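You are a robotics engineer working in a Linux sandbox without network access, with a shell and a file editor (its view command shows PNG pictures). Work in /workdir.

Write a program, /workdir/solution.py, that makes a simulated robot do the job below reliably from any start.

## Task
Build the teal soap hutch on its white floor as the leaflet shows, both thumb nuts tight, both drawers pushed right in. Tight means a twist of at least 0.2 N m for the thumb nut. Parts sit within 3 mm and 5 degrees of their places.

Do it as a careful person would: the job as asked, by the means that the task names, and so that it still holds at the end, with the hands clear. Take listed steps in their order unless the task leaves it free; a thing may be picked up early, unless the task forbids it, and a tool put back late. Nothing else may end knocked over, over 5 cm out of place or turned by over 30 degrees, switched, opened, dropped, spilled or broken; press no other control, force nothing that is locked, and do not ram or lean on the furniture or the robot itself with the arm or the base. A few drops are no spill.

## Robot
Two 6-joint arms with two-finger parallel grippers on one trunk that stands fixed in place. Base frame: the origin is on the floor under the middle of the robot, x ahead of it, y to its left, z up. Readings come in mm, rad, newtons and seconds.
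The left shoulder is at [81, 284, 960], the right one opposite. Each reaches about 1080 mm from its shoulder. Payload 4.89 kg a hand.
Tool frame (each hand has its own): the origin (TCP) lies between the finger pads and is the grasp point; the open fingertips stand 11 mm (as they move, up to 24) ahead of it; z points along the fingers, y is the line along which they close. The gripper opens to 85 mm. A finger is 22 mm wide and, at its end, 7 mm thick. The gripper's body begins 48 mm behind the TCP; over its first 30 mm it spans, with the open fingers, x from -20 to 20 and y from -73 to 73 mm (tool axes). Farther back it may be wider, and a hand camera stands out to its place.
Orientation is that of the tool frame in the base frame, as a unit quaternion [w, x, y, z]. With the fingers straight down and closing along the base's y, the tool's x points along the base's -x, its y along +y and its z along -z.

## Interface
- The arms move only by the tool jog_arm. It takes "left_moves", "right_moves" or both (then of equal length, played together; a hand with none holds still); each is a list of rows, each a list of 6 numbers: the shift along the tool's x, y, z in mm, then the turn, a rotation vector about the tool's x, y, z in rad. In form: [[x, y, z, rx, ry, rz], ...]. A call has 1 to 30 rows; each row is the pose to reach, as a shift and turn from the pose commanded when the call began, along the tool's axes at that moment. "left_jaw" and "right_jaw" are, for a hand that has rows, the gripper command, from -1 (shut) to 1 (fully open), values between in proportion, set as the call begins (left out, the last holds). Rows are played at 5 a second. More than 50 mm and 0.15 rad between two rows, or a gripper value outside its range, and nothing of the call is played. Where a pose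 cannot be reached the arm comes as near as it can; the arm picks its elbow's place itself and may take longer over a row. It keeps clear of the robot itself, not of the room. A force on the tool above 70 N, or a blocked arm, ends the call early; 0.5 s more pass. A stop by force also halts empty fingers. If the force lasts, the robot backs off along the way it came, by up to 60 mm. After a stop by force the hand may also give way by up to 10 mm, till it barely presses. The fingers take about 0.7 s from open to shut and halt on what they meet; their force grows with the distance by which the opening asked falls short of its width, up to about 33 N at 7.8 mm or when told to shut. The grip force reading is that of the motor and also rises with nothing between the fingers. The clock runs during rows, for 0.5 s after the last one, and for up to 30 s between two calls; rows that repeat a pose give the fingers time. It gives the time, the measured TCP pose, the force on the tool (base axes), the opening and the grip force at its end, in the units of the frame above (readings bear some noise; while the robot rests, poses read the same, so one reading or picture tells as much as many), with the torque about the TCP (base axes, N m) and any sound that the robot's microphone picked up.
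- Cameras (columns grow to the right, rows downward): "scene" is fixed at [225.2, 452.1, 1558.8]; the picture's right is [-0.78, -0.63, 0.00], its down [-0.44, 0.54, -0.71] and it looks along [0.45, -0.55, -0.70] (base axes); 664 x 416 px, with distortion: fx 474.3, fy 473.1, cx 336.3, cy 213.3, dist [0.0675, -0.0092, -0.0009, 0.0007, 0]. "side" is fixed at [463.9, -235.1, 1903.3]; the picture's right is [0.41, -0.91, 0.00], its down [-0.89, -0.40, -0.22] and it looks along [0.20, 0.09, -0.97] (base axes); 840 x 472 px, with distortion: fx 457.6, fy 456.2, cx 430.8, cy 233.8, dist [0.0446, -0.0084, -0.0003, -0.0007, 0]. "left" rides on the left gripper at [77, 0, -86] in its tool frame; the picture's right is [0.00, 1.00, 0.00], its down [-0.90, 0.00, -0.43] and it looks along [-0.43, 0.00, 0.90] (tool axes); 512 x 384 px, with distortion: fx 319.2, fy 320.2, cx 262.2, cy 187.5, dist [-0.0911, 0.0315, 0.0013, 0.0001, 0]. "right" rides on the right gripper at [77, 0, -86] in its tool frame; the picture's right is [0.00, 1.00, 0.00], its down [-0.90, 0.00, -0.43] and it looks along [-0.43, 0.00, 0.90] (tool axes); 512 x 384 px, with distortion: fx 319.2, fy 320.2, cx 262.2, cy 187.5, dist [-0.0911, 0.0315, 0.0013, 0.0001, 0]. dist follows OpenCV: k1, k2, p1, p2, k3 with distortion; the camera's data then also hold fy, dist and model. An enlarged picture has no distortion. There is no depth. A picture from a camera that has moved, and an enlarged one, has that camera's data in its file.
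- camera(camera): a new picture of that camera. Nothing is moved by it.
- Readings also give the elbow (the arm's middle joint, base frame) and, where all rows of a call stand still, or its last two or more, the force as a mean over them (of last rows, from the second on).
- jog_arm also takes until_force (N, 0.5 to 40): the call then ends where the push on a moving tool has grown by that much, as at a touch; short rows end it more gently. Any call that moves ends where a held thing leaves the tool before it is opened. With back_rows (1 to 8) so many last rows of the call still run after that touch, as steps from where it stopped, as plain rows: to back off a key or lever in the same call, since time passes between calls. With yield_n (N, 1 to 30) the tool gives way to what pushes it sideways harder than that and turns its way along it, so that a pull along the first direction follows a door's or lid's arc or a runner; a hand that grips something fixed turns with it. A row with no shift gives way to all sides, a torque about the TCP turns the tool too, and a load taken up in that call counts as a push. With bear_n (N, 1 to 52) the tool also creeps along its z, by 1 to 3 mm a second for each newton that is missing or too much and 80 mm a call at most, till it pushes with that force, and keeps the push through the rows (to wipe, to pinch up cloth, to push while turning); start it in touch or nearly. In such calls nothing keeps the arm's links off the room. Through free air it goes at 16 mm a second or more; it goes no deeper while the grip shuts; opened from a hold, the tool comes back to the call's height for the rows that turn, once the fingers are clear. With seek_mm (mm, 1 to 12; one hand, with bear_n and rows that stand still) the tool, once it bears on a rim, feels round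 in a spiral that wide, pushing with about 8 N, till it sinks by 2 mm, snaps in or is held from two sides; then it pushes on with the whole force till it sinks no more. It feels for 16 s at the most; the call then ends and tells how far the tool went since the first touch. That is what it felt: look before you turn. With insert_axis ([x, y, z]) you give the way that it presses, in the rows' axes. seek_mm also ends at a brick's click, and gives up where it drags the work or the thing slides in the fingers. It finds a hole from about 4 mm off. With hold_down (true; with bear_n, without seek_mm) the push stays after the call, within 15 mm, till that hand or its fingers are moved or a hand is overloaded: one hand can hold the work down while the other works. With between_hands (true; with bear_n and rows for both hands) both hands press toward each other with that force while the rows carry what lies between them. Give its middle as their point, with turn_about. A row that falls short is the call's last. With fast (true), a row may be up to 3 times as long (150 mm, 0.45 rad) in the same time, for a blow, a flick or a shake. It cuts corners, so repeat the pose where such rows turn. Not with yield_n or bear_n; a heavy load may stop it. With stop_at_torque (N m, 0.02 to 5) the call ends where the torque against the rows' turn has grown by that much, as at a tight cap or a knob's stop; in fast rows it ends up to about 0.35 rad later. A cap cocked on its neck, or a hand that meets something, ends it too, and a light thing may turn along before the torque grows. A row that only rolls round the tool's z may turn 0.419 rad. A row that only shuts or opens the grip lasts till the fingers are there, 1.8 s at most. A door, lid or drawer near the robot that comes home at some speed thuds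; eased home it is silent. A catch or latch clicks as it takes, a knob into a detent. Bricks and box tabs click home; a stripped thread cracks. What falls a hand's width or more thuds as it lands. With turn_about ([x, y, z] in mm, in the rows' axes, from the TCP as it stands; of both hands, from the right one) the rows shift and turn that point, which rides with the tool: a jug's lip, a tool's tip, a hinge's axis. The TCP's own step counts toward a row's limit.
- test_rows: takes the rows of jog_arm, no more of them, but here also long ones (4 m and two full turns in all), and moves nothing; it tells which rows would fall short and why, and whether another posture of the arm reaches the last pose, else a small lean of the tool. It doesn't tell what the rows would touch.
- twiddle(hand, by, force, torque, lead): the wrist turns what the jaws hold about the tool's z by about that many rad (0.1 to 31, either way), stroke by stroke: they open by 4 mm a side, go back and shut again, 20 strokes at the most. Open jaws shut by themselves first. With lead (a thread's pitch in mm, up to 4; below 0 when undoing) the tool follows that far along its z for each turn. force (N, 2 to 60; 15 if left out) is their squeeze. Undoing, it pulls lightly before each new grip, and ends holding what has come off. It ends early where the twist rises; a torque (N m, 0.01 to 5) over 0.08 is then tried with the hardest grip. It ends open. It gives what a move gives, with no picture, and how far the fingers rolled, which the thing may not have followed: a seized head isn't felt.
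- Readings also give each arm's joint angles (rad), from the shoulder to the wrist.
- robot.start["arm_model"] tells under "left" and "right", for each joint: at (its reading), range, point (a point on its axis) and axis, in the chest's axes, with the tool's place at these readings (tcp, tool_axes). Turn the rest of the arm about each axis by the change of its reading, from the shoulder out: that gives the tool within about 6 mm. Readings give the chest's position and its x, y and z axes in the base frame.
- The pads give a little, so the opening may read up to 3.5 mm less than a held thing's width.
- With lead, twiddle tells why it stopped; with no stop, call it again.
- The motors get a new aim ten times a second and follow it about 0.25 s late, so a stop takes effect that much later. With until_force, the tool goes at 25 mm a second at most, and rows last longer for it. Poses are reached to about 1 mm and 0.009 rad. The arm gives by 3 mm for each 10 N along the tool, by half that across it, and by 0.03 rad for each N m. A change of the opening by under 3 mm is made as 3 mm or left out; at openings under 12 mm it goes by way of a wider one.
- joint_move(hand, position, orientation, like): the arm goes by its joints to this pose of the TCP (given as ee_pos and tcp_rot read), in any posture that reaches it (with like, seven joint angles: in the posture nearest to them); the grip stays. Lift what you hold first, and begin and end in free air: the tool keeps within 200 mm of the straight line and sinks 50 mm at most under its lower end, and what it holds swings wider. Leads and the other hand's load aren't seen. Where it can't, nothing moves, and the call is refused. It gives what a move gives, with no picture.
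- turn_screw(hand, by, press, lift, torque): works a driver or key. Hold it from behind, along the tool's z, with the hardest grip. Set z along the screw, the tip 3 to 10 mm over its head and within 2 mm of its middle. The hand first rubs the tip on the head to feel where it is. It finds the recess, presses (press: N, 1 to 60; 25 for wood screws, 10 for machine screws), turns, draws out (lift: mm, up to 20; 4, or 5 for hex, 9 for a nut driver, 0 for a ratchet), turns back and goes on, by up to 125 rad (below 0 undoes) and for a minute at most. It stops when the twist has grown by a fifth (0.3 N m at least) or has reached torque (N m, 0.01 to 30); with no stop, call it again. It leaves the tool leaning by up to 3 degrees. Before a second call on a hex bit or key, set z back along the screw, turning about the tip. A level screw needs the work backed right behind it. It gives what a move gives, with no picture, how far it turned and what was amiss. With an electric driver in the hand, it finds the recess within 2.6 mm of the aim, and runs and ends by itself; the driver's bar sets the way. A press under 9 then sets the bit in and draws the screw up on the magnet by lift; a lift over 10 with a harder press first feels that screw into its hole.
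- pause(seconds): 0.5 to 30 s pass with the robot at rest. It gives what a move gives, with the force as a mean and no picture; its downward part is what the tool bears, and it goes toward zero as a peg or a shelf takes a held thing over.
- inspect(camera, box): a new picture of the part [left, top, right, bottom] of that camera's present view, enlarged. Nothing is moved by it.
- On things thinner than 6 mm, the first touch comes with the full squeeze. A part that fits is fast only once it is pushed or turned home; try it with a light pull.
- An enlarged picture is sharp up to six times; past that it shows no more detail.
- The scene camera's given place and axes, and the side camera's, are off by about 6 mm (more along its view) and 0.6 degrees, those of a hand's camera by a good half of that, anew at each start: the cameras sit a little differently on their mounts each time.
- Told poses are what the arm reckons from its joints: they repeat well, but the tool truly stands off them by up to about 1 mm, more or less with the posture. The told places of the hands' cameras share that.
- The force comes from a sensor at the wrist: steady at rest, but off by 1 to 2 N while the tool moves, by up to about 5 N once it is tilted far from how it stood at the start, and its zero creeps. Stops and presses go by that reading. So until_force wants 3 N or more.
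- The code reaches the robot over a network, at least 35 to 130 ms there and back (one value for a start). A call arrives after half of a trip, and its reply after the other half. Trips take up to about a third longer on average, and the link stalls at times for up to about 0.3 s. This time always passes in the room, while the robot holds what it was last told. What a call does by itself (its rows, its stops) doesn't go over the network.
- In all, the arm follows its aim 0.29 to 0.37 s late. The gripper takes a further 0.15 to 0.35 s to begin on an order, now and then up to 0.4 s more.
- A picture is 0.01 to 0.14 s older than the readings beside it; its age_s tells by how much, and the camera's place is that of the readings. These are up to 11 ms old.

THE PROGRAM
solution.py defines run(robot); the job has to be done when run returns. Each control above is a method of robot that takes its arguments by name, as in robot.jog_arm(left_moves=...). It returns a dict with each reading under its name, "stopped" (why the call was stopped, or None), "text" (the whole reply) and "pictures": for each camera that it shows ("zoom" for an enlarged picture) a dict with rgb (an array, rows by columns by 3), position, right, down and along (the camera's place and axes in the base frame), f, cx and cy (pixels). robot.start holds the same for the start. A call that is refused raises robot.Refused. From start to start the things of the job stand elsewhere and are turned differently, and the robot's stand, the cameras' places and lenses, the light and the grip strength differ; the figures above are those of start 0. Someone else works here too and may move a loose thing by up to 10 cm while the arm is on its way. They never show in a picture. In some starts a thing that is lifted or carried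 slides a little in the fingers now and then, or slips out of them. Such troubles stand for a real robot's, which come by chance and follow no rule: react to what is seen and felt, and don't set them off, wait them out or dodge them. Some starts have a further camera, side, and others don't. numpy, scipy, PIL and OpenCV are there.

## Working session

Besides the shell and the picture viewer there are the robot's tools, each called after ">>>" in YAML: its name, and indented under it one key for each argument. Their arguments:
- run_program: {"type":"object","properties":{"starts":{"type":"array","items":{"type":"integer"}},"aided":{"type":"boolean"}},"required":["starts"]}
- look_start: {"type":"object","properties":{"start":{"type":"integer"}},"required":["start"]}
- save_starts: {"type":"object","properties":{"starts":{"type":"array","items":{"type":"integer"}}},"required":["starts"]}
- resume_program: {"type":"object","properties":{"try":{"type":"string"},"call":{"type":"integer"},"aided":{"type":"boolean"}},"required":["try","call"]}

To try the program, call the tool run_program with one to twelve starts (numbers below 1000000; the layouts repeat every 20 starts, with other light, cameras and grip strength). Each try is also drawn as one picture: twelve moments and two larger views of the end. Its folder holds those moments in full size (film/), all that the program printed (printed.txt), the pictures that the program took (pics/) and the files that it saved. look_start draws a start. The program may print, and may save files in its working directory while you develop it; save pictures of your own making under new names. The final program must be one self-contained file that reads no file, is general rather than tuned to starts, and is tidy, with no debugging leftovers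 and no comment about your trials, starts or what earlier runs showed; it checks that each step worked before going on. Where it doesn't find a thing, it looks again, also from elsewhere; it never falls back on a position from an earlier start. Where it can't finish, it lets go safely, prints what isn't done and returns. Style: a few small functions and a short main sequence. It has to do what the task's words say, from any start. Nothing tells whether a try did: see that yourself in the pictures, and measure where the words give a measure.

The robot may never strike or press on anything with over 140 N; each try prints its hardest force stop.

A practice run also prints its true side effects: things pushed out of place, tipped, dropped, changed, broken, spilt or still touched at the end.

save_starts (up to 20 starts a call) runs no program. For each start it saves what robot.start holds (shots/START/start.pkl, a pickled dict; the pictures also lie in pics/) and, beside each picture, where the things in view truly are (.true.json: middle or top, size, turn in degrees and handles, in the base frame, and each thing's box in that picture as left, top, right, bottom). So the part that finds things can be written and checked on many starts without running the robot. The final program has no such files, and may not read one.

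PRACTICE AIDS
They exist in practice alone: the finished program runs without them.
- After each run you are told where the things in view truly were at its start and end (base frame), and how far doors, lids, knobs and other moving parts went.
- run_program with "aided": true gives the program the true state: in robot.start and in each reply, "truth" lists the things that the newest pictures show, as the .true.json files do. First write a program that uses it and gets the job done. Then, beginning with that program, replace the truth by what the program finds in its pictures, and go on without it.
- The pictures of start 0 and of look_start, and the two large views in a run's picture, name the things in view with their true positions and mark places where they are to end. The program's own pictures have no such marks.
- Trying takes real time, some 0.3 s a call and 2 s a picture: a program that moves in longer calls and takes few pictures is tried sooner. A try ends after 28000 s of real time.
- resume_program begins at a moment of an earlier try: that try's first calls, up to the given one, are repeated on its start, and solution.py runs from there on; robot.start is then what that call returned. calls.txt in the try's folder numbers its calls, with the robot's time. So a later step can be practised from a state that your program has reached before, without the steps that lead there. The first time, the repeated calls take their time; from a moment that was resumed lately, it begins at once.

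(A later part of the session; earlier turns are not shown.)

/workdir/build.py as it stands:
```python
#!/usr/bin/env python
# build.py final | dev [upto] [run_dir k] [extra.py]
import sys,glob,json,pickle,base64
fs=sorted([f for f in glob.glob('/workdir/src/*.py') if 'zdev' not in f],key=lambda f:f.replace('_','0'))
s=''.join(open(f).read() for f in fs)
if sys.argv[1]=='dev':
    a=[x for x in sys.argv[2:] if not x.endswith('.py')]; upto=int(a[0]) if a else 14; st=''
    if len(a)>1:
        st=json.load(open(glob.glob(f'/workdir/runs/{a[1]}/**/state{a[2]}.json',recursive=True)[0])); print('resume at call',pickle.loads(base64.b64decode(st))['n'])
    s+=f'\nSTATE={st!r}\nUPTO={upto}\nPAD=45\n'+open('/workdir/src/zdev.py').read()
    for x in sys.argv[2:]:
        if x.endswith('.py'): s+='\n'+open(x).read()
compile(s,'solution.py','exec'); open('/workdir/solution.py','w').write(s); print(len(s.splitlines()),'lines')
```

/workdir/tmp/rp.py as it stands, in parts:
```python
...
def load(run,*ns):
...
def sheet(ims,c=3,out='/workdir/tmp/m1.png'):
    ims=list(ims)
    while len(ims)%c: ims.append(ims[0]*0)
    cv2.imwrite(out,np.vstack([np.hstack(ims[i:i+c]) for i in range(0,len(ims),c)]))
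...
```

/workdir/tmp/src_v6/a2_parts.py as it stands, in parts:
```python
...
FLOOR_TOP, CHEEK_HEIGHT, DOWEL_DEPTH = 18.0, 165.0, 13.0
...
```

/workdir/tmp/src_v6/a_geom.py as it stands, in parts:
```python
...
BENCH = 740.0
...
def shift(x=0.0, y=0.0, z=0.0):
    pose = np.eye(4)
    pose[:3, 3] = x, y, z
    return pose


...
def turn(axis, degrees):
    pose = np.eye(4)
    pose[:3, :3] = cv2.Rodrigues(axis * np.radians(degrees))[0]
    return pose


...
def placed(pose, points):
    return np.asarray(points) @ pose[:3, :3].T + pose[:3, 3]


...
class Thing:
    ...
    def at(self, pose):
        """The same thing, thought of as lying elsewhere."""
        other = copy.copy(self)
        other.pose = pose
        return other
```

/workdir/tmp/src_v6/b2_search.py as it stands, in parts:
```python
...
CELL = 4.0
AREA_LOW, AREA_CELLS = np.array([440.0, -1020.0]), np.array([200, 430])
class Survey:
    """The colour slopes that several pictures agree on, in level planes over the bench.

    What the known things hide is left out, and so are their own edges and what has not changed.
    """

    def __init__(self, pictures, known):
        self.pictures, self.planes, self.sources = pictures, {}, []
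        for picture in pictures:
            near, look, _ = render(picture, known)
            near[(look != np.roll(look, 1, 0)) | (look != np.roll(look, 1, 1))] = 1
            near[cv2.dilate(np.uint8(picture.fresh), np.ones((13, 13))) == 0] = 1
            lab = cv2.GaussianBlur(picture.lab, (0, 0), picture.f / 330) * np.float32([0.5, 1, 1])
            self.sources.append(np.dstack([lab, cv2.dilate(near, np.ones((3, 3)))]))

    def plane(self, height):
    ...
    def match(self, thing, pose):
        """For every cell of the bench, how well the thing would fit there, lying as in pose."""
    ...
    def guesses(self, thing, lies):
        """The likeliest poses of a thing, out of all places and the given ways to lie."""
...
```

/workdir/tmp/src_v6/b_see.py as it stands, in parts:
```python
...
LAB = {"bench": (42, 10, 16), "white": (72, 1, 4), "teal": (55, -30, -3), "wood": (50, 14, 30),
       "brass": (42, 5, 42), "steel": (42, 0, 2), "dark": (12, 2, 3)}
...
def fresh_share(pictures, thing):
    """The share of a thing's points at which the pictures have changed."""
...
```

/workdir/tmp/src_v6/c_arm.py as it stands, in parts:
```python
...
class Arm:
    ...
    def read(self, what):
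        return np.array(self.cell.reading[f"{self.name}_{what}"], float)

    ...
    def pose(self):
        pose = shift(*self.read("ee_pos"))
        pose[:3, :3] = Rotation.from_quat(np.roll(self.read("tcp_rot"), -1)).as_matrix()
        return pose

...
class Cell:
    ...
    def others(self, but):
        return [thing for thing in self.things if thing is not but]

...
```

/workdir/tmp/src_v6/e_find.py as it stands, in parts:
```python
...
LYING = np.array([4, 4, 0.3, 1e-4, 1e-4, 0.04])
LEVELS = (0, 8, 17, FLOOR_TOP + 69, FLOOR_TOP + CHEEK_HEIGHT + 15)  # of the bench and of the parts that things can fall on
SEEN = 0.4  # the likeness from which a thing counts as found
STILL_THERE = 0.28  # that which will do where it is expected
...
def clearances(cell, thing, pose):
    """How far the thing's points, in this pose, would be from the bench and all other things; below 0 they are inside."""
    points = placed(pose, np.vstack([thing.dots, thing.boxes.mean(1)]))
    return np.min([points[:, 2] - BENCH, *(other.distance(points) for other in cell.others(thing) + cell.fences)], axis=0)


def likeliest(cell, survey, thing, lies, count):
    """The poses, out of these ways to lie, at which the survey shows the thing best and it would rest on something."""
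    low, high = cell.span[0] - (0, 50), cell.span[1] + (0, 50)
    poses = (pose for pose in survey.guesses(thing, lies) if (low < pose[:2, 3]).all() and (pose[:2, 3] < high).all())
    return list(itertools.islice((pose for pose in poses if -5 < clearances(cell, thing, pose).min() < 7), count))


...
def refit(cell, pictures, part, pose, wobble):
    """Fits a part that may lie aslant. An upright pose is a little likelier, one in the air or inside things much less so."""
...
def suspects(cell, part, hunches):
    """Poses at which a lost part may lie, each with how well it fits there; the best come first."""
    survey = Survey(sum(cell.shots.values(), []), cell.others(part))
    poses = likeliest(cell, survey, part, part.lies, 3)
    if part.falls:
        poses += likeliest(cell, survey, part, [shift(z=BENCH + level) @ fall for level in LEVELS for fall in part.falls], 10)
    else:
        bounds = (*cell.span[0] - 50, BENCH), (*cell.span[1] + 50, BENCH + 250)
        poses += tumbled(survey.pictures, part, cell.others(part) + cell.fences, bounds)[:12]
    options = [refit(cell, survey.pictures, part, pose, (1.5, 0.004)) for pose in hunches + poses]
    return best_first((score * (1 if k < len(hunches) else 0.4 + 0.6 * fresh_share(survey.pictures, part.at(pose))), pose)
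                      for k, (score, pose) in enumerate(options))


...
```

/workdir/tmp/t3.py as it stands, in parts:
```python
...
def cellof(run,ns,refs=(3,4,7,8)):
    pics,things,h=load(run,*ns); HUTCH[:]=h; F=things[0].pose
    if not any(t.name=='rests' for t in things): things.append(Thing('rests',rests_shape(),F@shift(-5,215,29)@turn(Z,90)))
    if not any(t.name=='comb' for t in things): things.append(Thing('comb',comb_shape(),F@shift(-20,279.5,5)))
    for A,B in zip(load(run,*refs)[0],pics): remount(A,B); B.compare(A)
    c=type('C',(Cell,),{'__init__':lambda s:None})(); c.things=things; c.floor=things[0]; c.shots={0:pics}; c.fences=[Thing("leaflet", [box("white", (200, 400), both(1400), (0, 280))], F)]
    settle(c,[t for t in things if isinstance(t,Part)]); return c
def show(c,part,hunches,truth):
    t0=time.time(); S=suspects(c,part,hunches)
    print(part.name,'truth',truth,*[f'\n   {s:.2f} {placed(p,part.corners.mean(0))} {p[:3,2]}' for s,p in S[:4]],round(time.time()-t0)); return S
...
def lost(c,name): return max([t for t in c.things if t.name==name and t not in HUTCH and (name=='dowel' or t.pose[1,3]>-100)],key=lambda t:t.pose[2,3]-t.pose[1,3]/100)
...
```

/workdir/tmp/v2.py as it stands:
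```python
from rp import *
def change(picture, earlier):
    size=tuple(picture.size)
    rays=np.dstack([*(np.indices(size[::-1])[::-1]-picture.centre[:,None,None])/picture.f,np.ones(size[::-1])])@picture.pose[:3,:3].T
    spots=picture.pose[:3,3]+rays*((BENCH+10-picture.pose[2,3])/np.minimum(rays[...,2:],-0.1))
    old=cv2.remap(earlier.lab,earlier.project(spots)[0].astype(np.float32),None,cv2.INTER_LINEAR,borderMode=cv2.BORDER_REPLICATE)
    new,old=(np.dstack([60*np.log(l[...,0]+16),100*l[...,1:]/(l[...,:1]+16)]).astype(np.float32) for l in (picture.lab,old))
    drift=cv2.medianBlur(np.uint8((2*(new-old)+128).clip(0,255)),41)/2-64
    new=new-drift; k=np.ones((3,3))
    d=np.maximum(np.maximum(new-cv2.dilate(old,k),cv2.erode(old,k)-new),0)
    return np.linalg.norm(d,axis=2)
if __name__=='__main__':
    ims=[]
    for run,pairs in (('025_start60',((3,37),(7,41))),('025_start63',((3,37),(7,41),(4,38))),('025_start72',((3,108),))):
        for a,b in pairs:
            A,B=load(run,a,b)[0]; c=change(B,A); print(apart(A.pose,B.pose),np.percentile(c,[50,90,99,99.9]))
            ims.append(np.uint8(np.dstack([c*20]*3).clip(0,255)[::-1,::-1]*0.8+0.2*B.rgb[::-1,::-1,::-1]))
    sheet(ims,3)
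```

```bash
cd /workdir; cat src/a2_parts.py
```

```text
# ---------------------------------------------------------------- the parts

HOLES = [(x, y) for y in (-135, 135) for x in (40, -55)]
PEGS = (-54, -18, 18, 54)
FLOOR_TOP, CHEEK_HEIGHT, DOWEL_DEPTH = 18.0, 165.0, 13.0
LOOSE = 38.0  # the opening at which the back panel can swing upright between leaning fingers


def floor_shape():
    jig = [unmarked(box("wood", (x * i, 103 * i), (y * j, 168 * j), (0, 11)))
           for i in (-1, 1) for j in (-1, 1) for x, y in ((48, 150.5), (85.5, 111))]
    return [box("white", (-84.9, 85), both(300), (0, 18)), box("teal", (-85, -84.9), both(300), (0, 17.9)),
            box("wood", (-75, 65), both(8), (18, 29.5)), *(peg("dark", hole, 10.3, 2, 18, 18.05) for hole in HOLES), *jig]


def dowel_shape():
    return [turned("wood", (0, 0), (5.3, 8, 8, 5.3), (0, 2.5, 32.5, 35))]


def strip_shape():
    return [box("wood", both(30), both(160), (-5, 12.5)), *(peg("dark", (0, y), 10.3, 2, 12.5, 12.55) for y in PEGS),
            *(peg("white", (0, y), 7, 2, 12.5, 12.55) for y in (-72, 72))]


def comb_shape():
    bars = [(x - 9, x + 9) for x in (-24.5, 60.5)]
    return [*(box("wood", xs, ys, (-5, 34.5)) for xs in bars for ys in ((-22, -8), (8, 62), (78, 132), (139, 156.5))),
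            *(unmarked(box("wood", xs, (-21.9, 156.4), (-5, -0.1))) for xs in bars)]


def rests_shape():
    return [*(box("wood", (6 * i, 22 * i), (90.5 * j, 108.5 * j), (-29, 3.5)) for i in (-1, 1) for j in (-1, 1)),
            *(unmarked(box("wood", both(43), (90.6 * j, 108.4 * j), (-29, -5))) for j in (-1, 1))]


def cheek_shape(inward):
    low = [(-85, 0), (85, 0), (85, 100), (-54, 100), (-54, 86.7), (-66, 86.7), (-66, 100), *arc((-73, 88), 12, 90, 180, 5)]
    high = [(85, 100), (85, 165), *arc((22, 145), 20, 90, 180, 6), *arc((-33, 135), 35, 0, -90, 8)]
    return [prism("teal", low, 1, *both(15)), prism("teal", high, 1, *both(15)), peg("steel", (35, 0), 5.7, 2, 165, 190),
            box("wood", (-74, 66), (7.5 * inward, 15.5 * inward), (52, 60)),
            box("wood", (70.5, 77.2), (1.5 * inward, 7.52 * inward), (1, 165.02))]


def shelf_shape():
    return [box("white", (-68, 77), both(253), (0, 8.6)), box("white", (-77, -68), both(253), (0, 19.4)),
            box("white", (-40, 77), both(9), (8.6, 41.4))]


def rod_shape():
    return [peg("steel", (0, 0), 9.5, 1, *both(289)), *(peg("steel", (0, 0), 15, 1, s * 144.5, s * 154) for s in (-1, 1))]


def roof_shape():
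    return [box("teal", both(75), both(300), (0, 15)), box("teal", (28.5, 37.5), both(220), (15, 43)),
            *(peg("dark", (-12.5, y), 7.5, 2, 15, 15.05) for y in (-135, 135))]


def nut_shape():
    return [peg("brass", (0, 0), 18.3, 2, 0, 4.8), turned("brass", (0, 0), (27, 27, 22.5), (4.8, 15.7, 16.8))]


def drawer_shape():
    return [box("teal", (-77, -68), both(121), (0, 49.3)), box("white", (71, 77), both(109), (0, 45)),
            *(box("white", (-68, 77), (s * 54.5, s * 60.5), (0, 45)) for s in (-1, 1)),
            box("white", (-68, 71), both(109), (0, 4)),
            peg("white", (0, 27), 9, 0, -88.5, -77), peg("white", (0, 27), 17, 0, -94, -88.5)]


def fingertip(opening):
    """How far the fingertips stand ahead of the TCP."""
    return np.sqrt(57 ** 2 - (opening / 2 - 5) ** 2) - 32.6


def hand_shape(opening):
    gap, tip = opening / 2, fingertip(opening)
    finger = [(gap, tip), (gap + 7.5, tip), (gap + 7.5, tip - 8), (gap + 14, tip - 8), (gap + 14, tip - 42), (gap, tip - 42)]
    links = [(gap, tip - 43), (gap + 14, tip - 36), (gap + 32, tip - 42), (62 + 0.12 * opening, -62 - 0.3 * opening),
             (45, -100), (0, -100), (0, -47), (0.7 * gap, -47)]
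    return [*(prism("dark", np.array(part) * [side, 1], 0, *both(width))
              for part, width in ((finger, 22), (links, 36)) for side in (-1, 1)),
            box("dark", (58, 95), both(28), (-116, -80)), box("dark", (-54, -30), both(28), (-116, -80)),
            prism("dark", arc((0, 0), 39, 0, 315, 8), 2, -200, -100)]


# A grip is the tool's pose, seen from the part; play is how much wider the fingers come in, and skew how the part
# swings round as they shut. A goal is a place for a part, with the names of the things that take it there and
# a function that gives the ways in for a grip. A way holds the part's poses, seen from the goal, up to where
# a function takes over to finish, those that the hand then goes on to, and those of a helping hand.
Grip = collections.namedtuple("Grip", "cost pose width point play skew", defaults=[14, SAME])
Goal = collections.namedtuple("Goal", "pose mates ways")
Way = collections.namedtuple("Way", "cost held finish after helper turn", defaults=[(), (), SAME])
CHEEKS = ("right cheek", "left cheek")
RARE = 8.0  # the cost of a grip that is only meant for a fallen part


def pinches(points, yaw, width, tilts, cost=0.0, short=0.0):
    """Grips whose fingertips cross one of the points, the first being the best, or end so far short of it.

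    At yaw 0 they close along y.
    """
    return [Grip(cost + 0.3 * k + (tilt / 40) ** 2,
                 shift(*point) @ turn(Z, yaw + flip) @ shift(-short * np.sign(tilt)) @ fingers_down(0, tilt)
                 @ shift(-np.clip(0.3 * tilt, -11, 11), 0, -fingertip(width)), width, np.array(point, float))
            for k, point in enumerate(points) for flip in (0, 180) for tilt in tilts]


def regripped(pose, grips):
    """The same grips on a part that is turned by pose."""
    return [grip._replace(pose=inv(pose) @ grip.pose) for grip in grips]


def or_narrow(grips):
    """The grips, and the same again for tight places."""
    return grips + [grip._replace(cost=grip.cost + 4, play=6) for grip in grips]


def spins(axis, step, span=360):
    return [turn(axis, angle) for angle in range(0, span, step)]


def flat(height=0.0, step=5, span=360):
    """The ways in which a thing may stand on the bench."""
    return [shift(z=BENCH + height) @ spin for spin in spins(Z, step, span)]


def spun(rest, step, span):
    return [spin @ rest for spin in spins(Z, step, span)]


class Part(Thing):
    """A thing to build in; lies are the ways in which it is laid out, and home is its goal."""

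    alike = [SAME]  # the turns that leave it looking the same
    rests = [SAME]  # the ways in which it can be put on the bench
    falls = []  # the ways in which it may lie once it has fallen, if they are few
    pads = []  # the ways in which open fingertips can press on it to drag it
    detail = 1.0  # less if its edges are soft
    sinks = 0.0  # how deep it may stand in a hole

    def __init__(self, name, solids, lies, grips, home, **traits):
        super().__init__(name, solids)
        self.lies, self.grips, self.home = lies, grips, home
        self.size, self.tall = np.ptp(self.dots, axis=0).max(), self.corners[:, 2].max() > 100
        vars(self).update(traits)


def from_above(height, end=0.0):
    return lambda grip: [Way(0, [shift(z=z) for z in (height, height - 12, end)], set_down)]


def shelf_ways(grip):
    """Rolled, the shelf is narrower and can't catch the edge of a cheek; it is levelled between them."""
    level = [shift(-30, 0, 4), shift(z=4), SAME]
    return [Way(0, [shift(x, 0, 32) @ turn_at(4.3 * Z, X, roll) for x in (-165, -147, -30)] + level, set_down)
            for roll in (-13, 13)]


def drawer_ways(grip):
    return [Way(0, [*(shift(x, 0, 3) for x in (-163, -135, -60)), shift(-60)], push_home)]


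def panel_ways(grip):
    """The panel is set into the mouths of its grooves leaning, and drawn against their front walls. An arm that is
    too short to hold it upright then pushes it upright with loosened fingers, and the other hand lets it down."""
    def leaning(lean):
        return [shift(x, 0, CHEEK_HEIGHT + z) @ turn_at(-3 * X, Y, -lean) for x, z in ((2, 8), (2, -2), (-4.5, -2), (-1.5, -4))]

    def pushed(lean):
        tilts = turn(Y, -lean), turn_at(grip.point, Y, -lean - 15)
        return [shift(z=CHEEK_HEIGHT - 3) @ tilt @ shift((LOOSE - grip.width) / 2) for tilt in tilts]

    under = [shift(x, 0, z) @ fingers_down(0, tilt) @ shift(11, 0, -fingertip(WIDE))
             for x, z, tilt in ((-190, 150, 70), (11, 144, 70), (11, 90, 52), (10, 34, 38), (-20, 38, 38))]
    return [Way(0, leaning(14), lower_in, [shift(z=z) for z in (CHEEK_HEIGHT - 5, CHEEK_HEIGHT - 20, 80, 0)]),
            *(Way(7 + lean / 3, leaning(lean), stand_up, pushed(lean), under) for lean in range(15, 34, 3))]


def roof_ways(grip):
    """The holes have play enough for the roof to lean a little."""
    return [Way(lean / 2, [shift(z=z) @ turn_at((-37.5, 0, 0), Y, -lean) for z in (31, 19, 0)], set_down) for lean in (0, 2, 4)]


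def rod_ways(grip):
    return [Way(roll / 40, [shift(z=z) @ turn(Y, -roll) for z in (22, 11)], set_down) for roll in (0, 15, 30, 45)]


def nut_ways(grip):
    """The hand screws the nut down in strokes, the longer the better."""
    return [Way(120 / half, [shift(z=z) @ turn(Z, half) for z in (16, 6.5)], screw_on,
                [turn(Z, half * k) for k in (1, 0.5, 0, -0.5, -1)]) for half in (30, 45, 60)]


def either_way_up(turns, height):
    return [*turns, *(spin @ turn_at(height / 2 * Z, X, 180) for spin in turns)]


def dowel(hole):
    """One that has fallen over is taken at a slant, or first pulled into the open by whatever grip gets at it."""
    lying = shift(z=4) @ turn(Y, 90) @ shift(z=-17.5)
    slanted = [grip for z in (12, 2, -8) for tilt in (45, 60, 75, 90)
               for grip in pinches([(0, 0, z)], 0, 8, (tilt, -tilt), RARE, 22 * np.cos(np.radians(tilt)) - 3.3)[:2]]
    skewed = [grip._replace(cost=grip.cost + abs(angle) / 4, play=6 + abs(angle) / 2.5, skew=turn_at(grip.point + 14 * Z, X, angle))
              for grip in slanted for angle in (-40, -25, 25, 40)]
    by_ends = pinches([(0, 0, 0.8)], 90, 35, (0,), RARE + 4) + pinches([(0, 0, 0.8)], 90, 35, (-38, 38), RARE + 4, 2)
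    grips = pinches([(0, 0, 17)], 0, 8, range(-40, 41, 10))[:9] + or_narrow(slanted + regripped(lying, by_ends)) + skewed
    return Part("dowel", dowel_shape(), flat(5, span=1), grips,
                Goal(shift(*hole, FLOOR_TOP - DOWEL_DEPTH), ["floor"], from_above(DOWEL_DEPTH + 6, 3)),
                alike=either_way_up(spins(Z, 15), 35), rests=[lying], sinks=DOWEL_DEPTH,
                falls=[SAME, *spun(lying, 15, 180), *spun(turn(Y, 20), 60, 360)])


def cheek(name, side):
    """One that has fallen flat is taken by its stud."""
    grips = (pinches([(14, 0, 126), (-15, 0, 74), (-32, 0, 68)], 0, 15, range(-60, 61, 10))
             + pinches([(35, 0, 167)], 90, 5.7, (45, -45), RARE, 10.2))
    return Part(name, cheek_shape(-side), flat(5), grips,
                Goal(shift(0, 135 * side, FLOOR_TOP), ["floor", "dowel"], from_above(35 - DOWEL_DEPTH + 6)))


def panel():
    grips = [grip for y in range(-60, 61, 20)
             for grip in pinches([(0, y, 126), (0, y, 136)], 90, 6, range(-70, 71, 10), (y / 30) ** 2)]
    return Part("back panel", [box("white", both(6), both(265), (0, 162.5))], flat(5, span=180), grips,
                Goal(shift(73.8, 0, FLOOR_TOP), CHEEKS, panel_ways), alike=either_way_up(spins(Z, 180), 162.5), rests=[])


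def shelf():
    return Part("shelf", shelf_shape(), flat(), pinches([(x, 0, 13) for x in (0, 15, -15, 30, -25)], 0, 9, range(-30, 31, 10)),
                Goal(shift(-7, 0, FLOOR_TOP + 60), CHEEKS, shelf_ways))


def rod():
    grips = [grip for y in (0, -30, 30) for z, cost in ((-9, 0), (-5.3, RARE))
             for grip in pinches([(0, y, z)], 90, 9.5, range(-40, 41, 10), cost + abs(y) / 30)]
    return Part("rod", rod_shape(), flat(29, 3, 180), grips, Goal(shift(-60, 0, FLOOR_TOP + 91.5), CHEEKS, rod_ways),
                alike=spins(Z, 180), rests=[shift(z=7.5)], falls=spun(shift(z=7.5), 3, 180))


def roof():
    """It is heavy enough to swing between the pads unless it is taken near its middle."""
    grips = [grip for y in range(-60, 61, 15) for point, width, cost in (((33, y, 19), 9, 0), ((0, y, 3.5), 75, 1))
             for grip in pinches([point], 90, width, range(-60, 61, 10), cost + (y / 18) ** 2)]
    return Part("roof", roof_shape(), flat(step=4), grips,
                Goal(shift(47.5, 0, FLOOR_TOP + CHEEK_HEIGHT), CHEEKS, roof_ways),
                pads=pinches([(-8, 0, 19)], 0, WIDE, range(-30, 31, 10)))


def nut(side):
    """One that has fallen over is righted by a quarter turn at a time."""
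    edgeways, over = shift(z=13.5) @ turn(Y, 90) @ shift(z=-10), turn_at(8.4 * Z, X, 180)
    slanted = pinches([(0, 0, 2.5)], 0, 27, (45, -45), RARE, 3.5)
    return Part("thumb nut", nut_shape(), flat(span=1),
                or_narrow(pinches([(0, 0, 4)], 0, 27, range(-40, 41, 10))[:9] + slanted + regripped(over, slanted)),
                Goal(shift(35, 135 * side, FLOOR_TOP + CHEEK_HEIGHT + 15), CHEEKS, nut_ways),
                alike=spins(Z, 15), rests=[SAME, edgeways], falls=[SAME, over, *spun(edgeways, 30, 360)], detail=0.45)


def drawer(side):
    return Part("drawer", drawer_shape(), flat(), pinches([(-72.5, y, 24) for y in (25, -25)], 90, 9, range(-30, 31, 10)),
                Goal(shift(-6.2, 65.75 * side, FLOOR_TOP), ["floor", *CHEEKS], drawer_ways))
```

```bash
cd /workdir/tmp; cat > t6.py <<'E'
from t3 import *
c=cellof('027_start102',(154,155,158,159)); part=lost(c,'dowel')
print([ (t.name,np.round(t.pose[:3,3]).tolist()) for t in c.things if t.name in('dowel','dowel strip')], part.pose[:3,3])
survey = Survey(sum(c.shots.values(), []), c.others(part))
lies=[shift(z=BENCH + level) @ fall for level in LEVELS for fall in part.falls]
G=list(survey.guesses(part,lies))
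for k,p in enumerate(G[:400]):
    m=placed(p,part.corners.mean(0))
    if np.hypot(*(m[:2]-(651,202)))<25 or k<12: print(k,np.round(m),np.round(p[:3,2],2),round(clearances(c,part,p).min(),1))
S=show(c,part,[shift(651,150,745),part.pose],(651,202,761))
for s,p in S: print(round(s,2),np.round(placed(p,part.corners.mean(0))),np.round(p[:3,2],2), round(fresh_share(survey.pictures,part.at(p)),2))
E
cd ..; python build.py dev >/dev/null; cd tmp; time python t6.py; cat v3.py | head -50; grep -n "INJECT\|truth\|Trying" ../runs/027_start102/printed.txt | head -30
```

```text
[('dowel strip', [650.0, 274.0, 745.0]), ('dowel', [889.0, -213.0, 745.0]), ('dowel', [794.0, -213.0, 745.0]), ('dowel', [658.0, 219.0, 884.0]), ('dowel', [650.0, 328.0, 745.0])] [657.7 218.6 883.9]
0 [744. 512. 831.] [-0.3  1.   0. ] 87.0
1 [732. -44. 752.] [-1.   0.3  0. ] 8.0
2 [732. -40. 752.] [1. 0. 0.] 8.0
3 [ 856. -644.  942.] [0.3 1.  0. ] 185.5
4 [732. -64. 752.] [1. 0. 0.] 8.0
5 [856. 456. 942.] [-0.3  1.   0. ] 106.0
6 [ 920. -712.  942.] [-0.3  1.   0. ] 121.5
7 [ 984. -692.  761.] [0.3 1.  0. ] 17.0
8 [ 916. -624.  831.] [0.3 1.  0. ] 87.0
9 [ 992. -684.  831.] [0.3 1.  0. ] 49.5
10 [ 644. -116.  942.] [0.3 1.  0. ] 159.4
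11 [696. -48. 831.] [0.7 0.7 0. ] 44.4
270 [648. 200. 752.] [0.3 1.  0. ] -8.7
327 [630. 196. 843.] [-0.3  0.   0.9] 68.6
350 [653. 225. 764.] [-0.2  0.3  0.9] -8.5
dowel truth (651, 202, 761) 
   0.35 [738.8 -28.  761.5] [ 0.3 -0.   0.9] 
   0.33 [739.   -2.1 762.5] [0.3 0.1 1. ] 
   0.30 [ 712.7 -226.3  741.2] [ 1.  -0.2  0. ] 
   0.29 [738.4 -49.  760.3] [ 0.4 -0.   0.9] 27
0.35 [739. -28. 761.] [ 0.3 -0.   0.9] 0.75
0.33 [739.  -2. 763.] [0.3 0.1 0.9] 0.7
0.3 [ 713. -226.  741.] [ 1.  -0.2  0. ] 0.97
0.29 [738. -49. 760.] [ 0.4 -0.   0.9] 0.79
0.29 [ 635. -249.  754.] [-0.3  0.9  0.1] 0.49
0.18 [647. 150. 762.] [-0.2 -0.   1. ] 0.0
0.18 [ 738. -249.  747.] [0.6 0.8 0.1] 0.0
0.16 [743.  -6. 754.] [0.3 0.3 0.9] 0.72
0.15 [ 657. -250.  755.] [-0.1  1.   0.1] 0.03
0.14 [728.  -1. 740.] [ 1.  -0.2  0.1] 0.99
0.1 [750.   3. 754.] [ 0.3 -0.2  0.9] 0.52
0.09 [ 714. -223.  740.] [ 1.  -0.1  0.1] 0.99
0.08 [757.   3. 753.] [0.2 0.9 0.2] 0.34
0.0 [ 637. -243.  748.] [-0.2  0.5  0.8] 0.71
-4.09 [659. 222. 903.] [0.1 0.1 1. ] 0.0
from v2 import *
def remount(A,B):
    k=int(np.argmin([apart(P,B.pose)[0] for o,P in B.tools])); A.pose=A.tools[k][1]@inv(B.tools[k][1])@B.pose
if __name__=='__main__':
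    ims=[]
    for run,pairs in (('025_start60',((3,37),(7,41))),('025_start63',((3,37),(7,41))),('025_start72',((3,108),)),('021_start25',((7,93),))):
        for a,b in pairs:
            A,B=load(run,a,b)[0]; remount(A,B); c=change(B,A); print(apart(A.pose,B.pose),np.percentile(c,[50,90,99,99.9]))
            ims.append(np.uint8(np.dstack([c*20]*3).clip(0,255)[::-1,::-1]*0.8+0.2*B.rgb[::-1,::-1,::-1]))
    sheet(ims,3)
53:  INJECT drop dowel at [733.9 118.5 889.6]
56:Trying again: the dowel slipped out of the fingers.
71:  truth [([650.0, 329.0, 762.0], -90.0, 0), ([650.0, 293.0, 762.0], -90.0, 0), ([650.0, 257.0, 762.0], -90.0, 0), ([715.0, 116.0, 744.0], -88.0, 90)] mine [714.2 116.4 744.7]
125:  INJECT drop dowel at [747.4 49.6 890.3]
128:Trying again: the dowel slipped out of the fingers.
143:  truth [([650.0, 329.0, 762.0], -90.0, 0), ([650.0, 293.0, 762.0], -90.0, 0), ([711.0, 33.0, 744.0], 124.0, 90), ([890.0, -216.0, 762.0], 42.0, 0)] mine [711.5 33.4 743.9]
196:  INJECT drop dowel at [657.7 218.6 883.9]
199:Trying again: the dowel slipped out of the fingers.
266:  truth [([650.0, 329.0, 762.0], -90.0, 0), ([651.0, 202.0, 761.0], 121.0, 90), ([795.0, -216.0, 762.0], 46.0, 0), ([890.0, -216.0, 762.0], 42.0, 0)] mine [752.3 68.2 753.5]
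316:  INJECT drop dowel at [646.1 203.3 833.6]
319:Trying again: the dowel slipped out of the fingers.
386:  truth [([595.0, 267.0, 744.0], -139.0, 90), ([650.0, 203.0, 761.0], 119.0, 90), ([795.0, -216.0, 762.0], 46.0, 0), ([890.0, -216.0, 762.0], 42.0, 0)] mine [763.1 74.7 756.4]
real	0m31.988s
user	0m31.575s
sys	0m0.478s
```

```bash
cd /workdir/tmp; cat > t7.py <<'E'
from t3 import *
c=cellof('027_start102',(154,155,158,159)); refs=load('027_start102',3,4,7,8)[0]
ims=[]
for p,r in list(zip(c.shots[0],refs))[:3]:
    ims+=[r.rgb[::-1,::-1,::-1],p.rgb[::-1,::-1,::-1],np.uint8(p.rgb[::-1,::-1,::-1]*(0.3+0.7*p.fresh[::-1,::-1,None]))]
sheet(ims,3,'/workdir/tmp/m1.png')
E
python t7.py
```

```text
(no output)
```

View /workdir/tmp/m1.png

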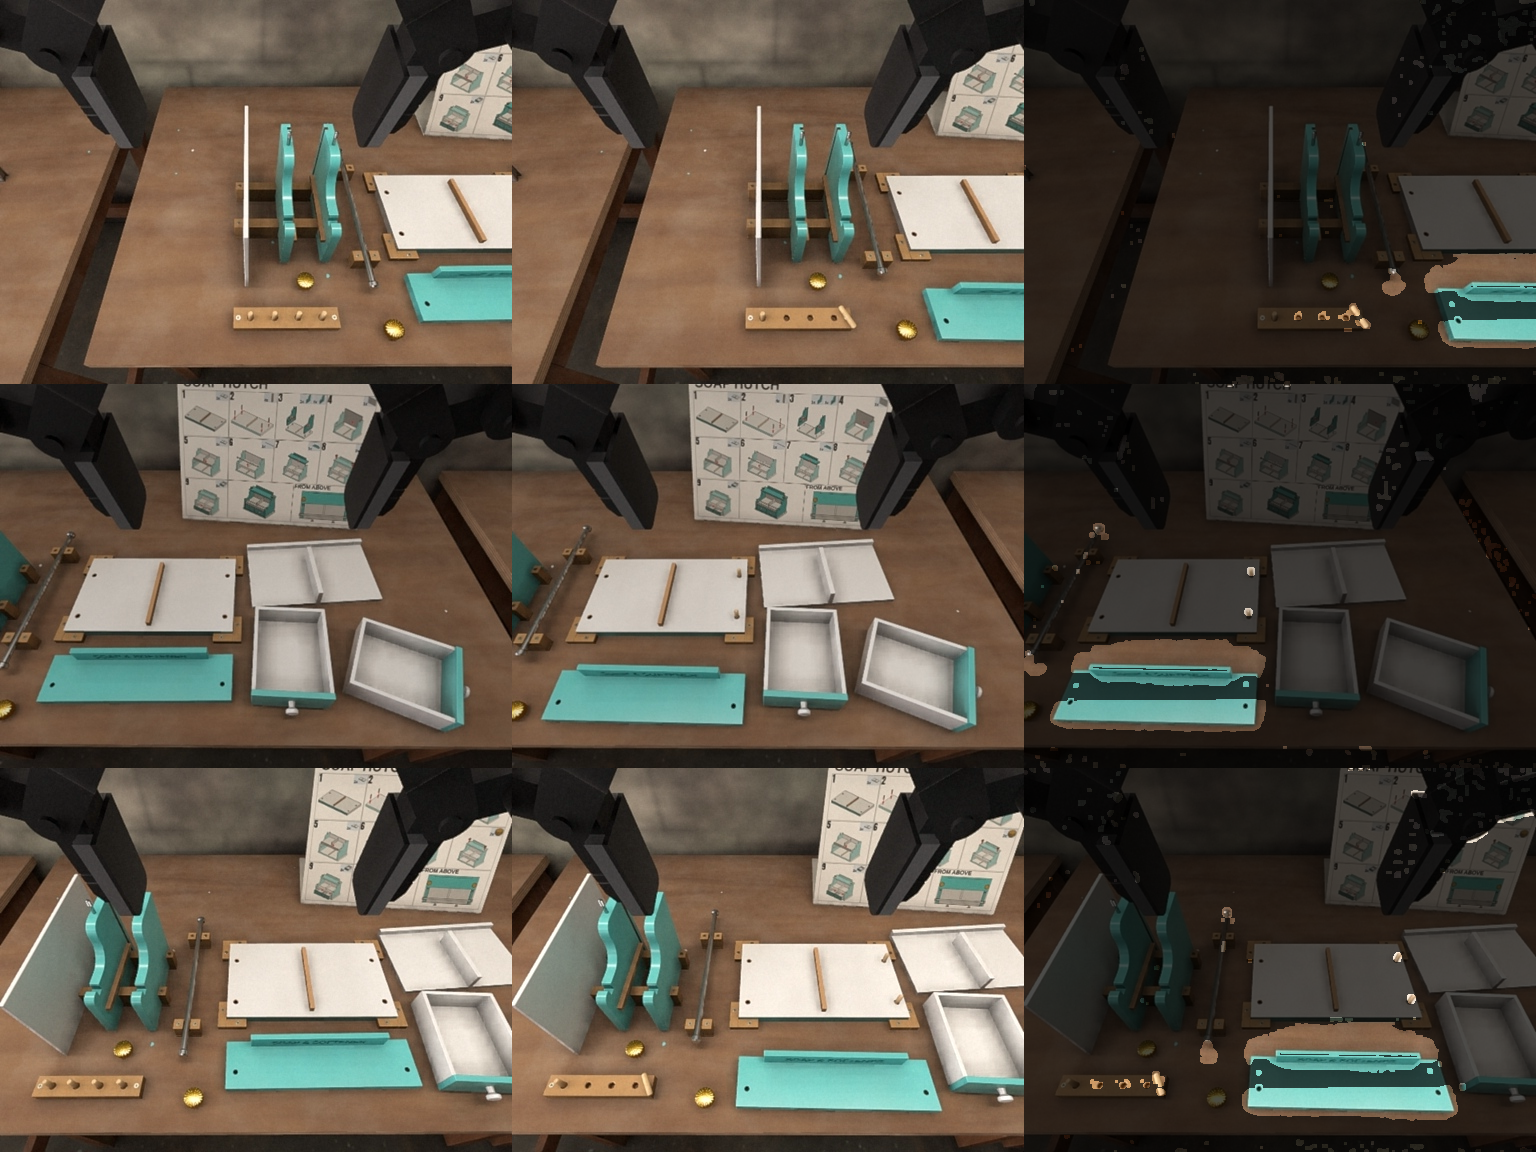

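```bash
cd /workdir; python - <<'E'
import re
p='src/e_find.py'; s=open(p).read()
s=s.replace("""        poses += likeliest(cell, survey, part, [shift(z=BENCH + level) @ fall for level in LEVELS for fall in part.falls], 10)
""","""        for level, count in LEVELS.items():
            poses += likeliest(cell, survey, part, [shift(z=BENCH + level) @ fall for fall in part.falls], count)
""")
s=s.replace("""LEVELS = (0, 8, 17, FLOOR_TOP + 69, FLOOR_TOP + CHEEK_HEIGHT + 15)  # of the bench and of the parts that things can fall on
""","""# The heights of the bench and of the parts that things can fall on, and how many places are tried on each.
LEVELS = {0: 7, 8: 3, 17: 6, FLOOR_TOP + 69: 2, FLOOR_TOP + CHEEK_HEIGHT + 15: 2}
""")
s=s.replace("low, high = cell.span[0] - (0, 50), cell.span[1] + (0, 50)","low, high = cell.span[0] - (45, 120), cell.span[1] + (0, 120)")
open(p,'w').write(s)
E
python build.py dev >/dev/null; cd tmp; sed -i '/^survey/,/^    if np.hypot/d' t6.py; sed -i 's/survey.pictures/c.shots[0]/' t6.py; time python t6.py; cat ../src/a_geom.py | sed -n 1,40p
```

```text
[('dowel strip', [650.0, 274.0, 745.0]), ('dowel', [889.0, -213.0, 745.0]), ('dowel', [794.0, -213.0, 745.0]), ('dowel', [658.0, 219.0, 884.0]), ('dowel', [650.0, 328.0, 745.0])] [657.7 218.6 883.9]
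dowel truth (651, 202, 761) 
   0.37 [714.3  52.9 752.5] [ 1.  -0.   0.1] 
   0.35 [738.8 -28.  761.5] [ 0.3 -0.   0.9] 
   0.33 [739.   -2.1 762.5] [0.3 0.1 1. ] 
   0.30 [727.6 -60.9 742. ] [1.  0.  0.1] 36
0.37 [714.  53. 753.] [ 1.  -0.   0.1] 0.9
0.35 [739. -28. 761.] [ 0.3 -0.   0.9] 0.75
0.33 [739.  -2. 763.] [0.3 0.1 0.9] 0.7
0.3 [728. -61. 742.] [1.  0.  0.1] 0.99
0.3 [ 713. -226.  741.] [ 1.  -0.2  0. ] 0.97
0.29 [738. -49. 760.] [ 0.4 -0.   0.9] 0.79
0.29 [ 635. -249.  754.] [-0.3  0.9  0.1] 0.49
0.26 [728. -36. 743.] [1.  0.  0.1] 0.99
0.26 [ 631. -249.  759.] [ 0.3 -0.9  0.2] 0.48
0.24 [ 636. -244.  758.] [ 0.8 -0.5  0.1] 0.64
0.24 [641. 212. 769.] [-0.2 -0.6  0.8] 0.35
0.18 [647. 150. 762.] [-0.2 -0.   1. ] 0.0
0.18 [ 738. -249.  747.] [0.6 0.8 0.1] 0.0
0.17 [727. -64. 741.] [ 1.  -0.3  0.1] 0.99
0.15 [ 657. -250.  755.] [-0.1  1.   0.1] 0.03
0.09 [695.  91. 754.] [-0.3 -0.9  0.1] 0.14
0.06 [ 644. -269.  764.] [0.1 1.  0.1] 0.11
0.05 [ 955. -708.  741.] [ 0.2  1.  -0.1] 0.09
0.05 [728. -40. 740.] [ 0.9 -0.3  0.2] 0.99
-0.05 [ 720. -208.  764.] [1.  0.  0.2] 0.73
-4.09 [659. 222. 903.] [0.1 0.1 1. ] 0.0
"""Builds the soap hutch in the leaflet's order, guided by the two hand cameras.

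Lengths are in mm and poses are 4 x 4 matrices in the base frame. A part's own axes are those
that it has in the finished hutch: x to the back, y to the left, z up.
"""
import collections
import contextlib
import copy
import functools
import itertools

import cv2
import numpy as np
from scipy.linalg import eigh
from scipy.spatial.distance import cdist
from scipy.spatial.transform import Rotation

X, Y, Z = np.eye(3)
SAME = np.eye(4)
BENCH = 740.0


class Failure(Exception):
    """What ends the job."""


class Trouble(Failure):
    """A step that did not work, but may be tried again."""


class Blocked(Trouble):
    """A move through free air that did not get there."""


# ---------------------------------------------------------------- poses

def shift(x=0.0, y=0.0, z=0.0):
    pose = np.eye(4)
    pose[:3, 3] = x, y, z
    return pose
real	0m36.673s
user	0m37.780s
sys	0m0.180s
```

```bash
cd /workdir; python - <<'E'
p='src/b2_search.py'; s=open(p).read()
s=s.replace('''    What the known things hide is left out, and so are their own edges and what has not changed.
    """

    def __init__(self, pictures, known):''','''    What the known things hide is left out, and so are their own edges and what has not changed.
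    What has changed is tinged with the colour that is sought, so that it shows even on its like.
    """

    def __init__(self, pictures, known, sought="bench"):''')
s=s.replace('''            lab = cv2.GaussianBlur(picture.lab, (0, 0), picture.f / 330) * np.float32([0.5, 1, 1])
''','''            lab = picture.lab + picture.fresh[..., None] * (np.float32(LAB[sought]) - np.float32(LAB["bench"]))
            lab = cv2.GaussianBlur(lab, (0, 0), picture.f / 330) * np.float32([0.5, 1, 1])
''')
open(p,'w').write(s)
p='src/e_find.py'; s=open(p).read()
s=s.replace("""    survey = Survey(sum(cell.shots.values(), []), cell.others(part))
""","""    survey = Survey(sum(cell.shots.values(), []), cell.others(part), part.faces[0][2] if part.size < 50 else "bench")
""")
open(p,'w').write(s)
E
python build.py dev >/dev/null; cd tmp; time python t6.py; (python t3.py 0 3 > a.txt &  python t3.py 3 5 > b.txt; wait; cat a.txt b.txt)
```

```text
[('dowel strip', [650.0, 274.0, 745.0]), ('dowel', [889.0, -213.0, 745.0]), ('dowel', [794.0, -213.0, 745.0]), ('dowel', [658.0, 219.0, 884.0]), ('dowel', [650.0, 328.0, 745.0])] [657.7 218.6 883.9]
dowel truth (651, 202, 761) 
   0.33 [739.   -2.1 762.5] [0.3 0.1 1. ] 
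   0.27 [ 635.6 -238.8  764.2] [-0.1  0.1  1. ] 
   0.26 [701.2 150.1 757.6] [-0.1  0.2  1. ] 
   0.22 [691.6 119.9 775.6] [-0.  -0.2  1. ] 34
0.33 [739.  -2. 763.] [0.3 0.1 0.9] 0.7
0.27 [ 636. -239.  764.] [-0.1  0.1  1. ] 0.81
0.26 [701. 150. 758.] [-0.1  0.2  1. ] 0.66
0.22 [692. 120. 776.] [-0.  -0.2  1. ] 0.65
0.21 [ 682. -217.  775.] [-0.3 -0.4  0.9] 0.7
0.18 [647. 150. 762.] [-0.2 -0.   1. ] 0.0
0.18 [ 641. -237.  753.] [1.  0.  0.2] 0.66
0.18 [ 738. -243.  750.] [0.4 0.9 0.1] 0.03
0.18 [ 639. -237.  756.] [ 1. -0.  0.] 0.64
0.17 [ 953. -717.  761.] [-0.1  0.2  1. ] 0.38
0.14 [706. 134. 749.] [0.1 1.  0.1] 0.66
0.14 [694. 133. 753.] [-0.7  0.7  0. ] 0.54
0.14 [676.  64. 778.] [ 0.1 -0.1  1. ] 0.27
0.14 [ 675. -227.  777.] [-0.1 -0.3  1. ] 0.25
0.13 [692. 128. 760.] [-0.7  0.7  0. ] 0.46
0.12 [676.  61. 777.] [ 0.2 -0.2  0.9] 0.26
0.08 [703. 133. 754.] [0.2 1.  0. ] 0.7
0.04 [677.  54. 759.] [-0.  -0.3  1. ] 0.14
-0.0 [704.  53. 738.] [ 0.4 -0.9  0.1] 0.93
-0.03 [665.  56. 752.] [-0.3  0.2  0.9] 0.12
-4.09 [659. 222. 903.] [0.1 0.1 1. ] 0.0
dowel truth (655, 170, 767) 
   0.59 [649.1 172.4 760.9] [-0.1 -0.   1. ] 
   0.52 [663.1 174.6 770.3] [-0.3 -0.3  0.9] 
   0.50 [664.9 175.5 764.8] [-0.3 -0.3  0.9] 
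   0.49 [663.9 173.8 769.7] [-0.3 -0.3  0.9] 37
  close 0.72 [654.  170.7 768. ] [0.36, -0.03, 0.93] 35
dowel truth (795, 17, 775) 
   0.75 [793.8  15.7 774.3] [-0. -0.  1.] 
   0.74 [794.4  16.1 773.7] [-0. -0.  1.] 
   0.74 [795.2  16.1 773.3] [-0. -0.  1.] 
   0.74 [794.5  15.3 773.4] [-0.  0.  1.] 34
  close 0.83 [793.   16.1 774.9] [-0.07, 0.02, 1.0] 22
dowel truth (700, 193, 762) 
   0.65 [700.2 193.8 760. ] [-0.   0.1  1. ] 
   0.63 [699.6 193.7 760.3] [-0.   0.1  1. ] 
   0.52 [789.8 -47.8 765.6] [1.  0.1 0.2] 
   0.28 [ 773.9 -343.6  761.9] [-0.2 -0.1  1. ] 35
  close 0.86 [701.2 193.5 763.3] [-0.0, -0.0, 1.0] 20
dowel truth ? 
   0.85 [738.    3.7 747.8] [-0.1  1.   0. ] 
   0.81 [738.6   3.8 745.9] [-0.1  1.   0.1] 
   0.64 [732.2  12.5 759. ] [-0.4 -0.2  0.9] 
   0.48 [732.2  -7.4 761. ] [-0.5  0.1  0.9] 43
thumb nut truth (690, -21, 748, 180) 
   0.73 [689.3 -20.6 748.1] [-0.1  0.  -1. ] 
   0.61 [689.  -20.1 744.9] [0.1 0.  1. ] 
   0.61 [689.  -20.1 744.9] [0.1 0.  1. ] 
   0.56 [688.5 -18.  751.3] [ 1.  -0.1  0.1] 34
  close 0.77 [690.5 -19.3 748.5] [-0.0, 0.0, -1.0] 17
real	0m35.094s
user	0m38.389s
sys	0m0.221s
```

```bash
cd /workdir/tmp; cat > t8.py <<'E'
from t3 import *
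c=cellof('027_start102',(154,155,158,159)); part=lost(c,'dowel')
lies=[shift(z=BENCH + 17) @ fall for fall in part.falls]
for tint in ('bench','wood'):
    survey = Survey(sum(c.shots.values(), []), c.others(part),tint)
    S=np.array([survey.match(part,l) for l in lies])
    i,j=((np.array([651,202])-AREA_LOW)/CELL-45).astype(int)
    print(tint,np.round(S[:,i-2:i+3,j-2:j+3].max((1,2)),2),'max',np.round(S.max((1,2)),2))
    for k,p in enumerate(itertools.islice(survey.guesses(part,lies),25)): print(k,np.round(placed(p,part.corners.mean(0))),np.round(p[:3,2],1),round(clearances(c,part,p).min(),1), round(fresh_share(survey.pictures,part.at(p)),2))
for a in (20,30,-30,-20):
    p=shift(651,202,757.5)@turn(Z,a)@part.rests[0]; s,q=refit(c,survey.pictures,part,p,(1.5,0.004)); print(a,s,np.round(placed(q,part.corners.mean(0))),np.round(q[:3,2],2),fresh_share(survey.pictures,part.at(q)))
E
python t8.py
```

```text
bench [0. 0. 0. 0. 0. 0. 0. 0. 0. 0. 0. 0. 0. 0. 0. 0. 0. 0. 0.] max [0.1 0.1 0.1 0.1 0.1 0.1 0.1 0.1 0.1 0.1 0.1 0.1 0.1 0.1 0.1 0.1 0.1 0.1 0.1]
0 [728. -32. 761.] [1. 0. 0.] 17.0 0.99
1 [728. -40. 761.] [-1.   0.3  0. ] 17.0 0.99
2 [728. -56. 761.] [1. 0. 0.] 17.0 0.99
3 [ 984. -692.  761.] [0.3 1.  0. ] 17.0 0.05
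4 [1032.  116.  761.] [-0.3  1.   0. ] 9.4 0.23
5 [ 936. -688.  761.] [0.3 1.  0. ] 17.0 0.03
6 [ 960. -692.  761.] [0.3 1.  0. ] 17.0 0.0
7 [1059. -779.  773.] [0.2 0.3 0.9] -7.7 0.11
8 [729.  17. 773.] [-0.2  0.3  0.9] 16.1 0.82
9 [ 628. -252.  761.] [-0.3  1.   0. ] 6.1 0.41
10 [1024. -692.  761.] [0.3 1.  0. ] 17.0 0.0
11 [728. -20. 774.] [0. 0. 1.] 17.0 0.97
12 [ 720. -220.  761.] [0. 1. 0.] 17.0 0.86
13 [ 772. -688.  761.] [0.3 1.  0. ] 17.0 0.05
14 [1056. -692.  761.] [0.3 1.  0. ] -14.5 0.02
15 [729. -25. 773.] [-0.2 -0.3  0.9] 16.1 0.99
16 [729. -23. 773.] [-0.2  0.3  0.9] 16.1 0.99
17 [728. -84. 761.] [1. 0. 0.] 17.0 0.99
18 [724. -28. 761.] [0.7 0.7 0. ] 16.5 0.99
19 [ 968. -772.  761.] [-0.3  1.   0. ] 17.0 0.07
20 [ 700. -800.  761.] [-0.3  1.   0. ] 17.0 0.08
21 [728. -64. 761.] [-1.   0.3  0. ] 17.0 0.99
22 [732.  -8. 761.] [0. 1. 0.] 17.0 0.99
23 [726. -24. 773.] [-0.3  0.   0.9] 16.1 0.99
24 [ 728. -164.  761.] [-1.   0.3  0. ] 17.0 0.99
wood [0.  0.1 0.1 0.1 0.1 0.  0.1 0.1 0.  0.  0.  0.  0.  0.  0.  0.  0.1 0.1 0. ] max [0.2 0.2 0.2 0.2 0.2 0.2 0.2 0.2 0.2 0.2 0.2 0.3 0.2 0.2 0.2 0.3 0.3 0.2 0.2]
0 [662.  52. 773.] [-0.3  0.   0.9] 1.5 0.33
1 [ 653. -739.  773.] [-0.2  0.3  0.9] 16.1 0.51
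2 [ 916. -732.  761.] [-0.9  0.5  0. ] 17.0 0.38
3 [ 872. -728.  761.] [-0.7  0.7  0. ] 17.0 0.37
4 [ 666. -216.  773.] [-0.3  0.   0.9] 1.6 0.38
5 [ 992. -732.  761.] [-0.7  0.7  0. ] 17.0 0.51
6 [ 981. -729.  773.] [-0.2 -0.3  0.9] 16.1 0.44
7 [ 881. -735.  773.] [-0.2  0.3  0.9] 16.1 0.41
8 [1036.  144.  761.] [0. 1. 0.] 9.2 0.31
9 [ 986. -732.  773.] [-0.3  0.   0.9] 16.1 0.42
10 [ 972. -732.  761.] [0.3 1.  0. ] 17.0 0.29
11 [1012. -736.  761.] [1. 0. 0.] 17.0 0.4
12 [ 916. -748.  761.] [0.7 0.7 0. ] 17.0 0.31
13 [ 669. -217.  773.] [-0.2 -0.3  0.9] 1.6 0.36
14 [ 866. -728.  773.] [-0.3  0.   0.9] 16.1 0.35
15 [ 912. -740.  761.] [1. 0. 0.] 17.0 0.28
16 [ 865. -725.  773.] [-0.2 -0.3  0.9] 16.1 0.25
17 [ 903. -719.  773.] [0.2 0.3 0.9] 16.1 0.28
18 [ 974. -732.  773.] [0.3 0.  0.9] 16.1 0.39
19 [ 892. -728.  761.] [0.7 0.7 0. ] 17.0 0.21
20 [ 880. -732.  774.] [0. 0. 1.] 17.0 0.37
21 [661.  55. 773.] [-0.2 -0.3  0.9] 1.5 0.15
22 [ 975. -735.  773.] [0.2 0.3 0.9] 16.1 0.37
23 [1020. -776.  761.] [1.  0.3 0. ] 11.5 0.3
24 [692. 128. 761.] [-0.7  0.7  0. ] -0.7 0.43
20 0.9382442587817101 [650. 202. 761.] [0.9 0.5 0. ] 0.9484536082474226
30 0.9391360833472212 [650. 202. 761.] [0.9 0.5 0. ] 0.9381443298969072
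-30 0.5253947283335608 [648. 203. 756.] [-0.9  0.4  0.1] 0.27835051546391754
-20 0.4458119543989877 [649. 202. 755.] [-0.9  0.3  0.2] 0.30927835051546393
```

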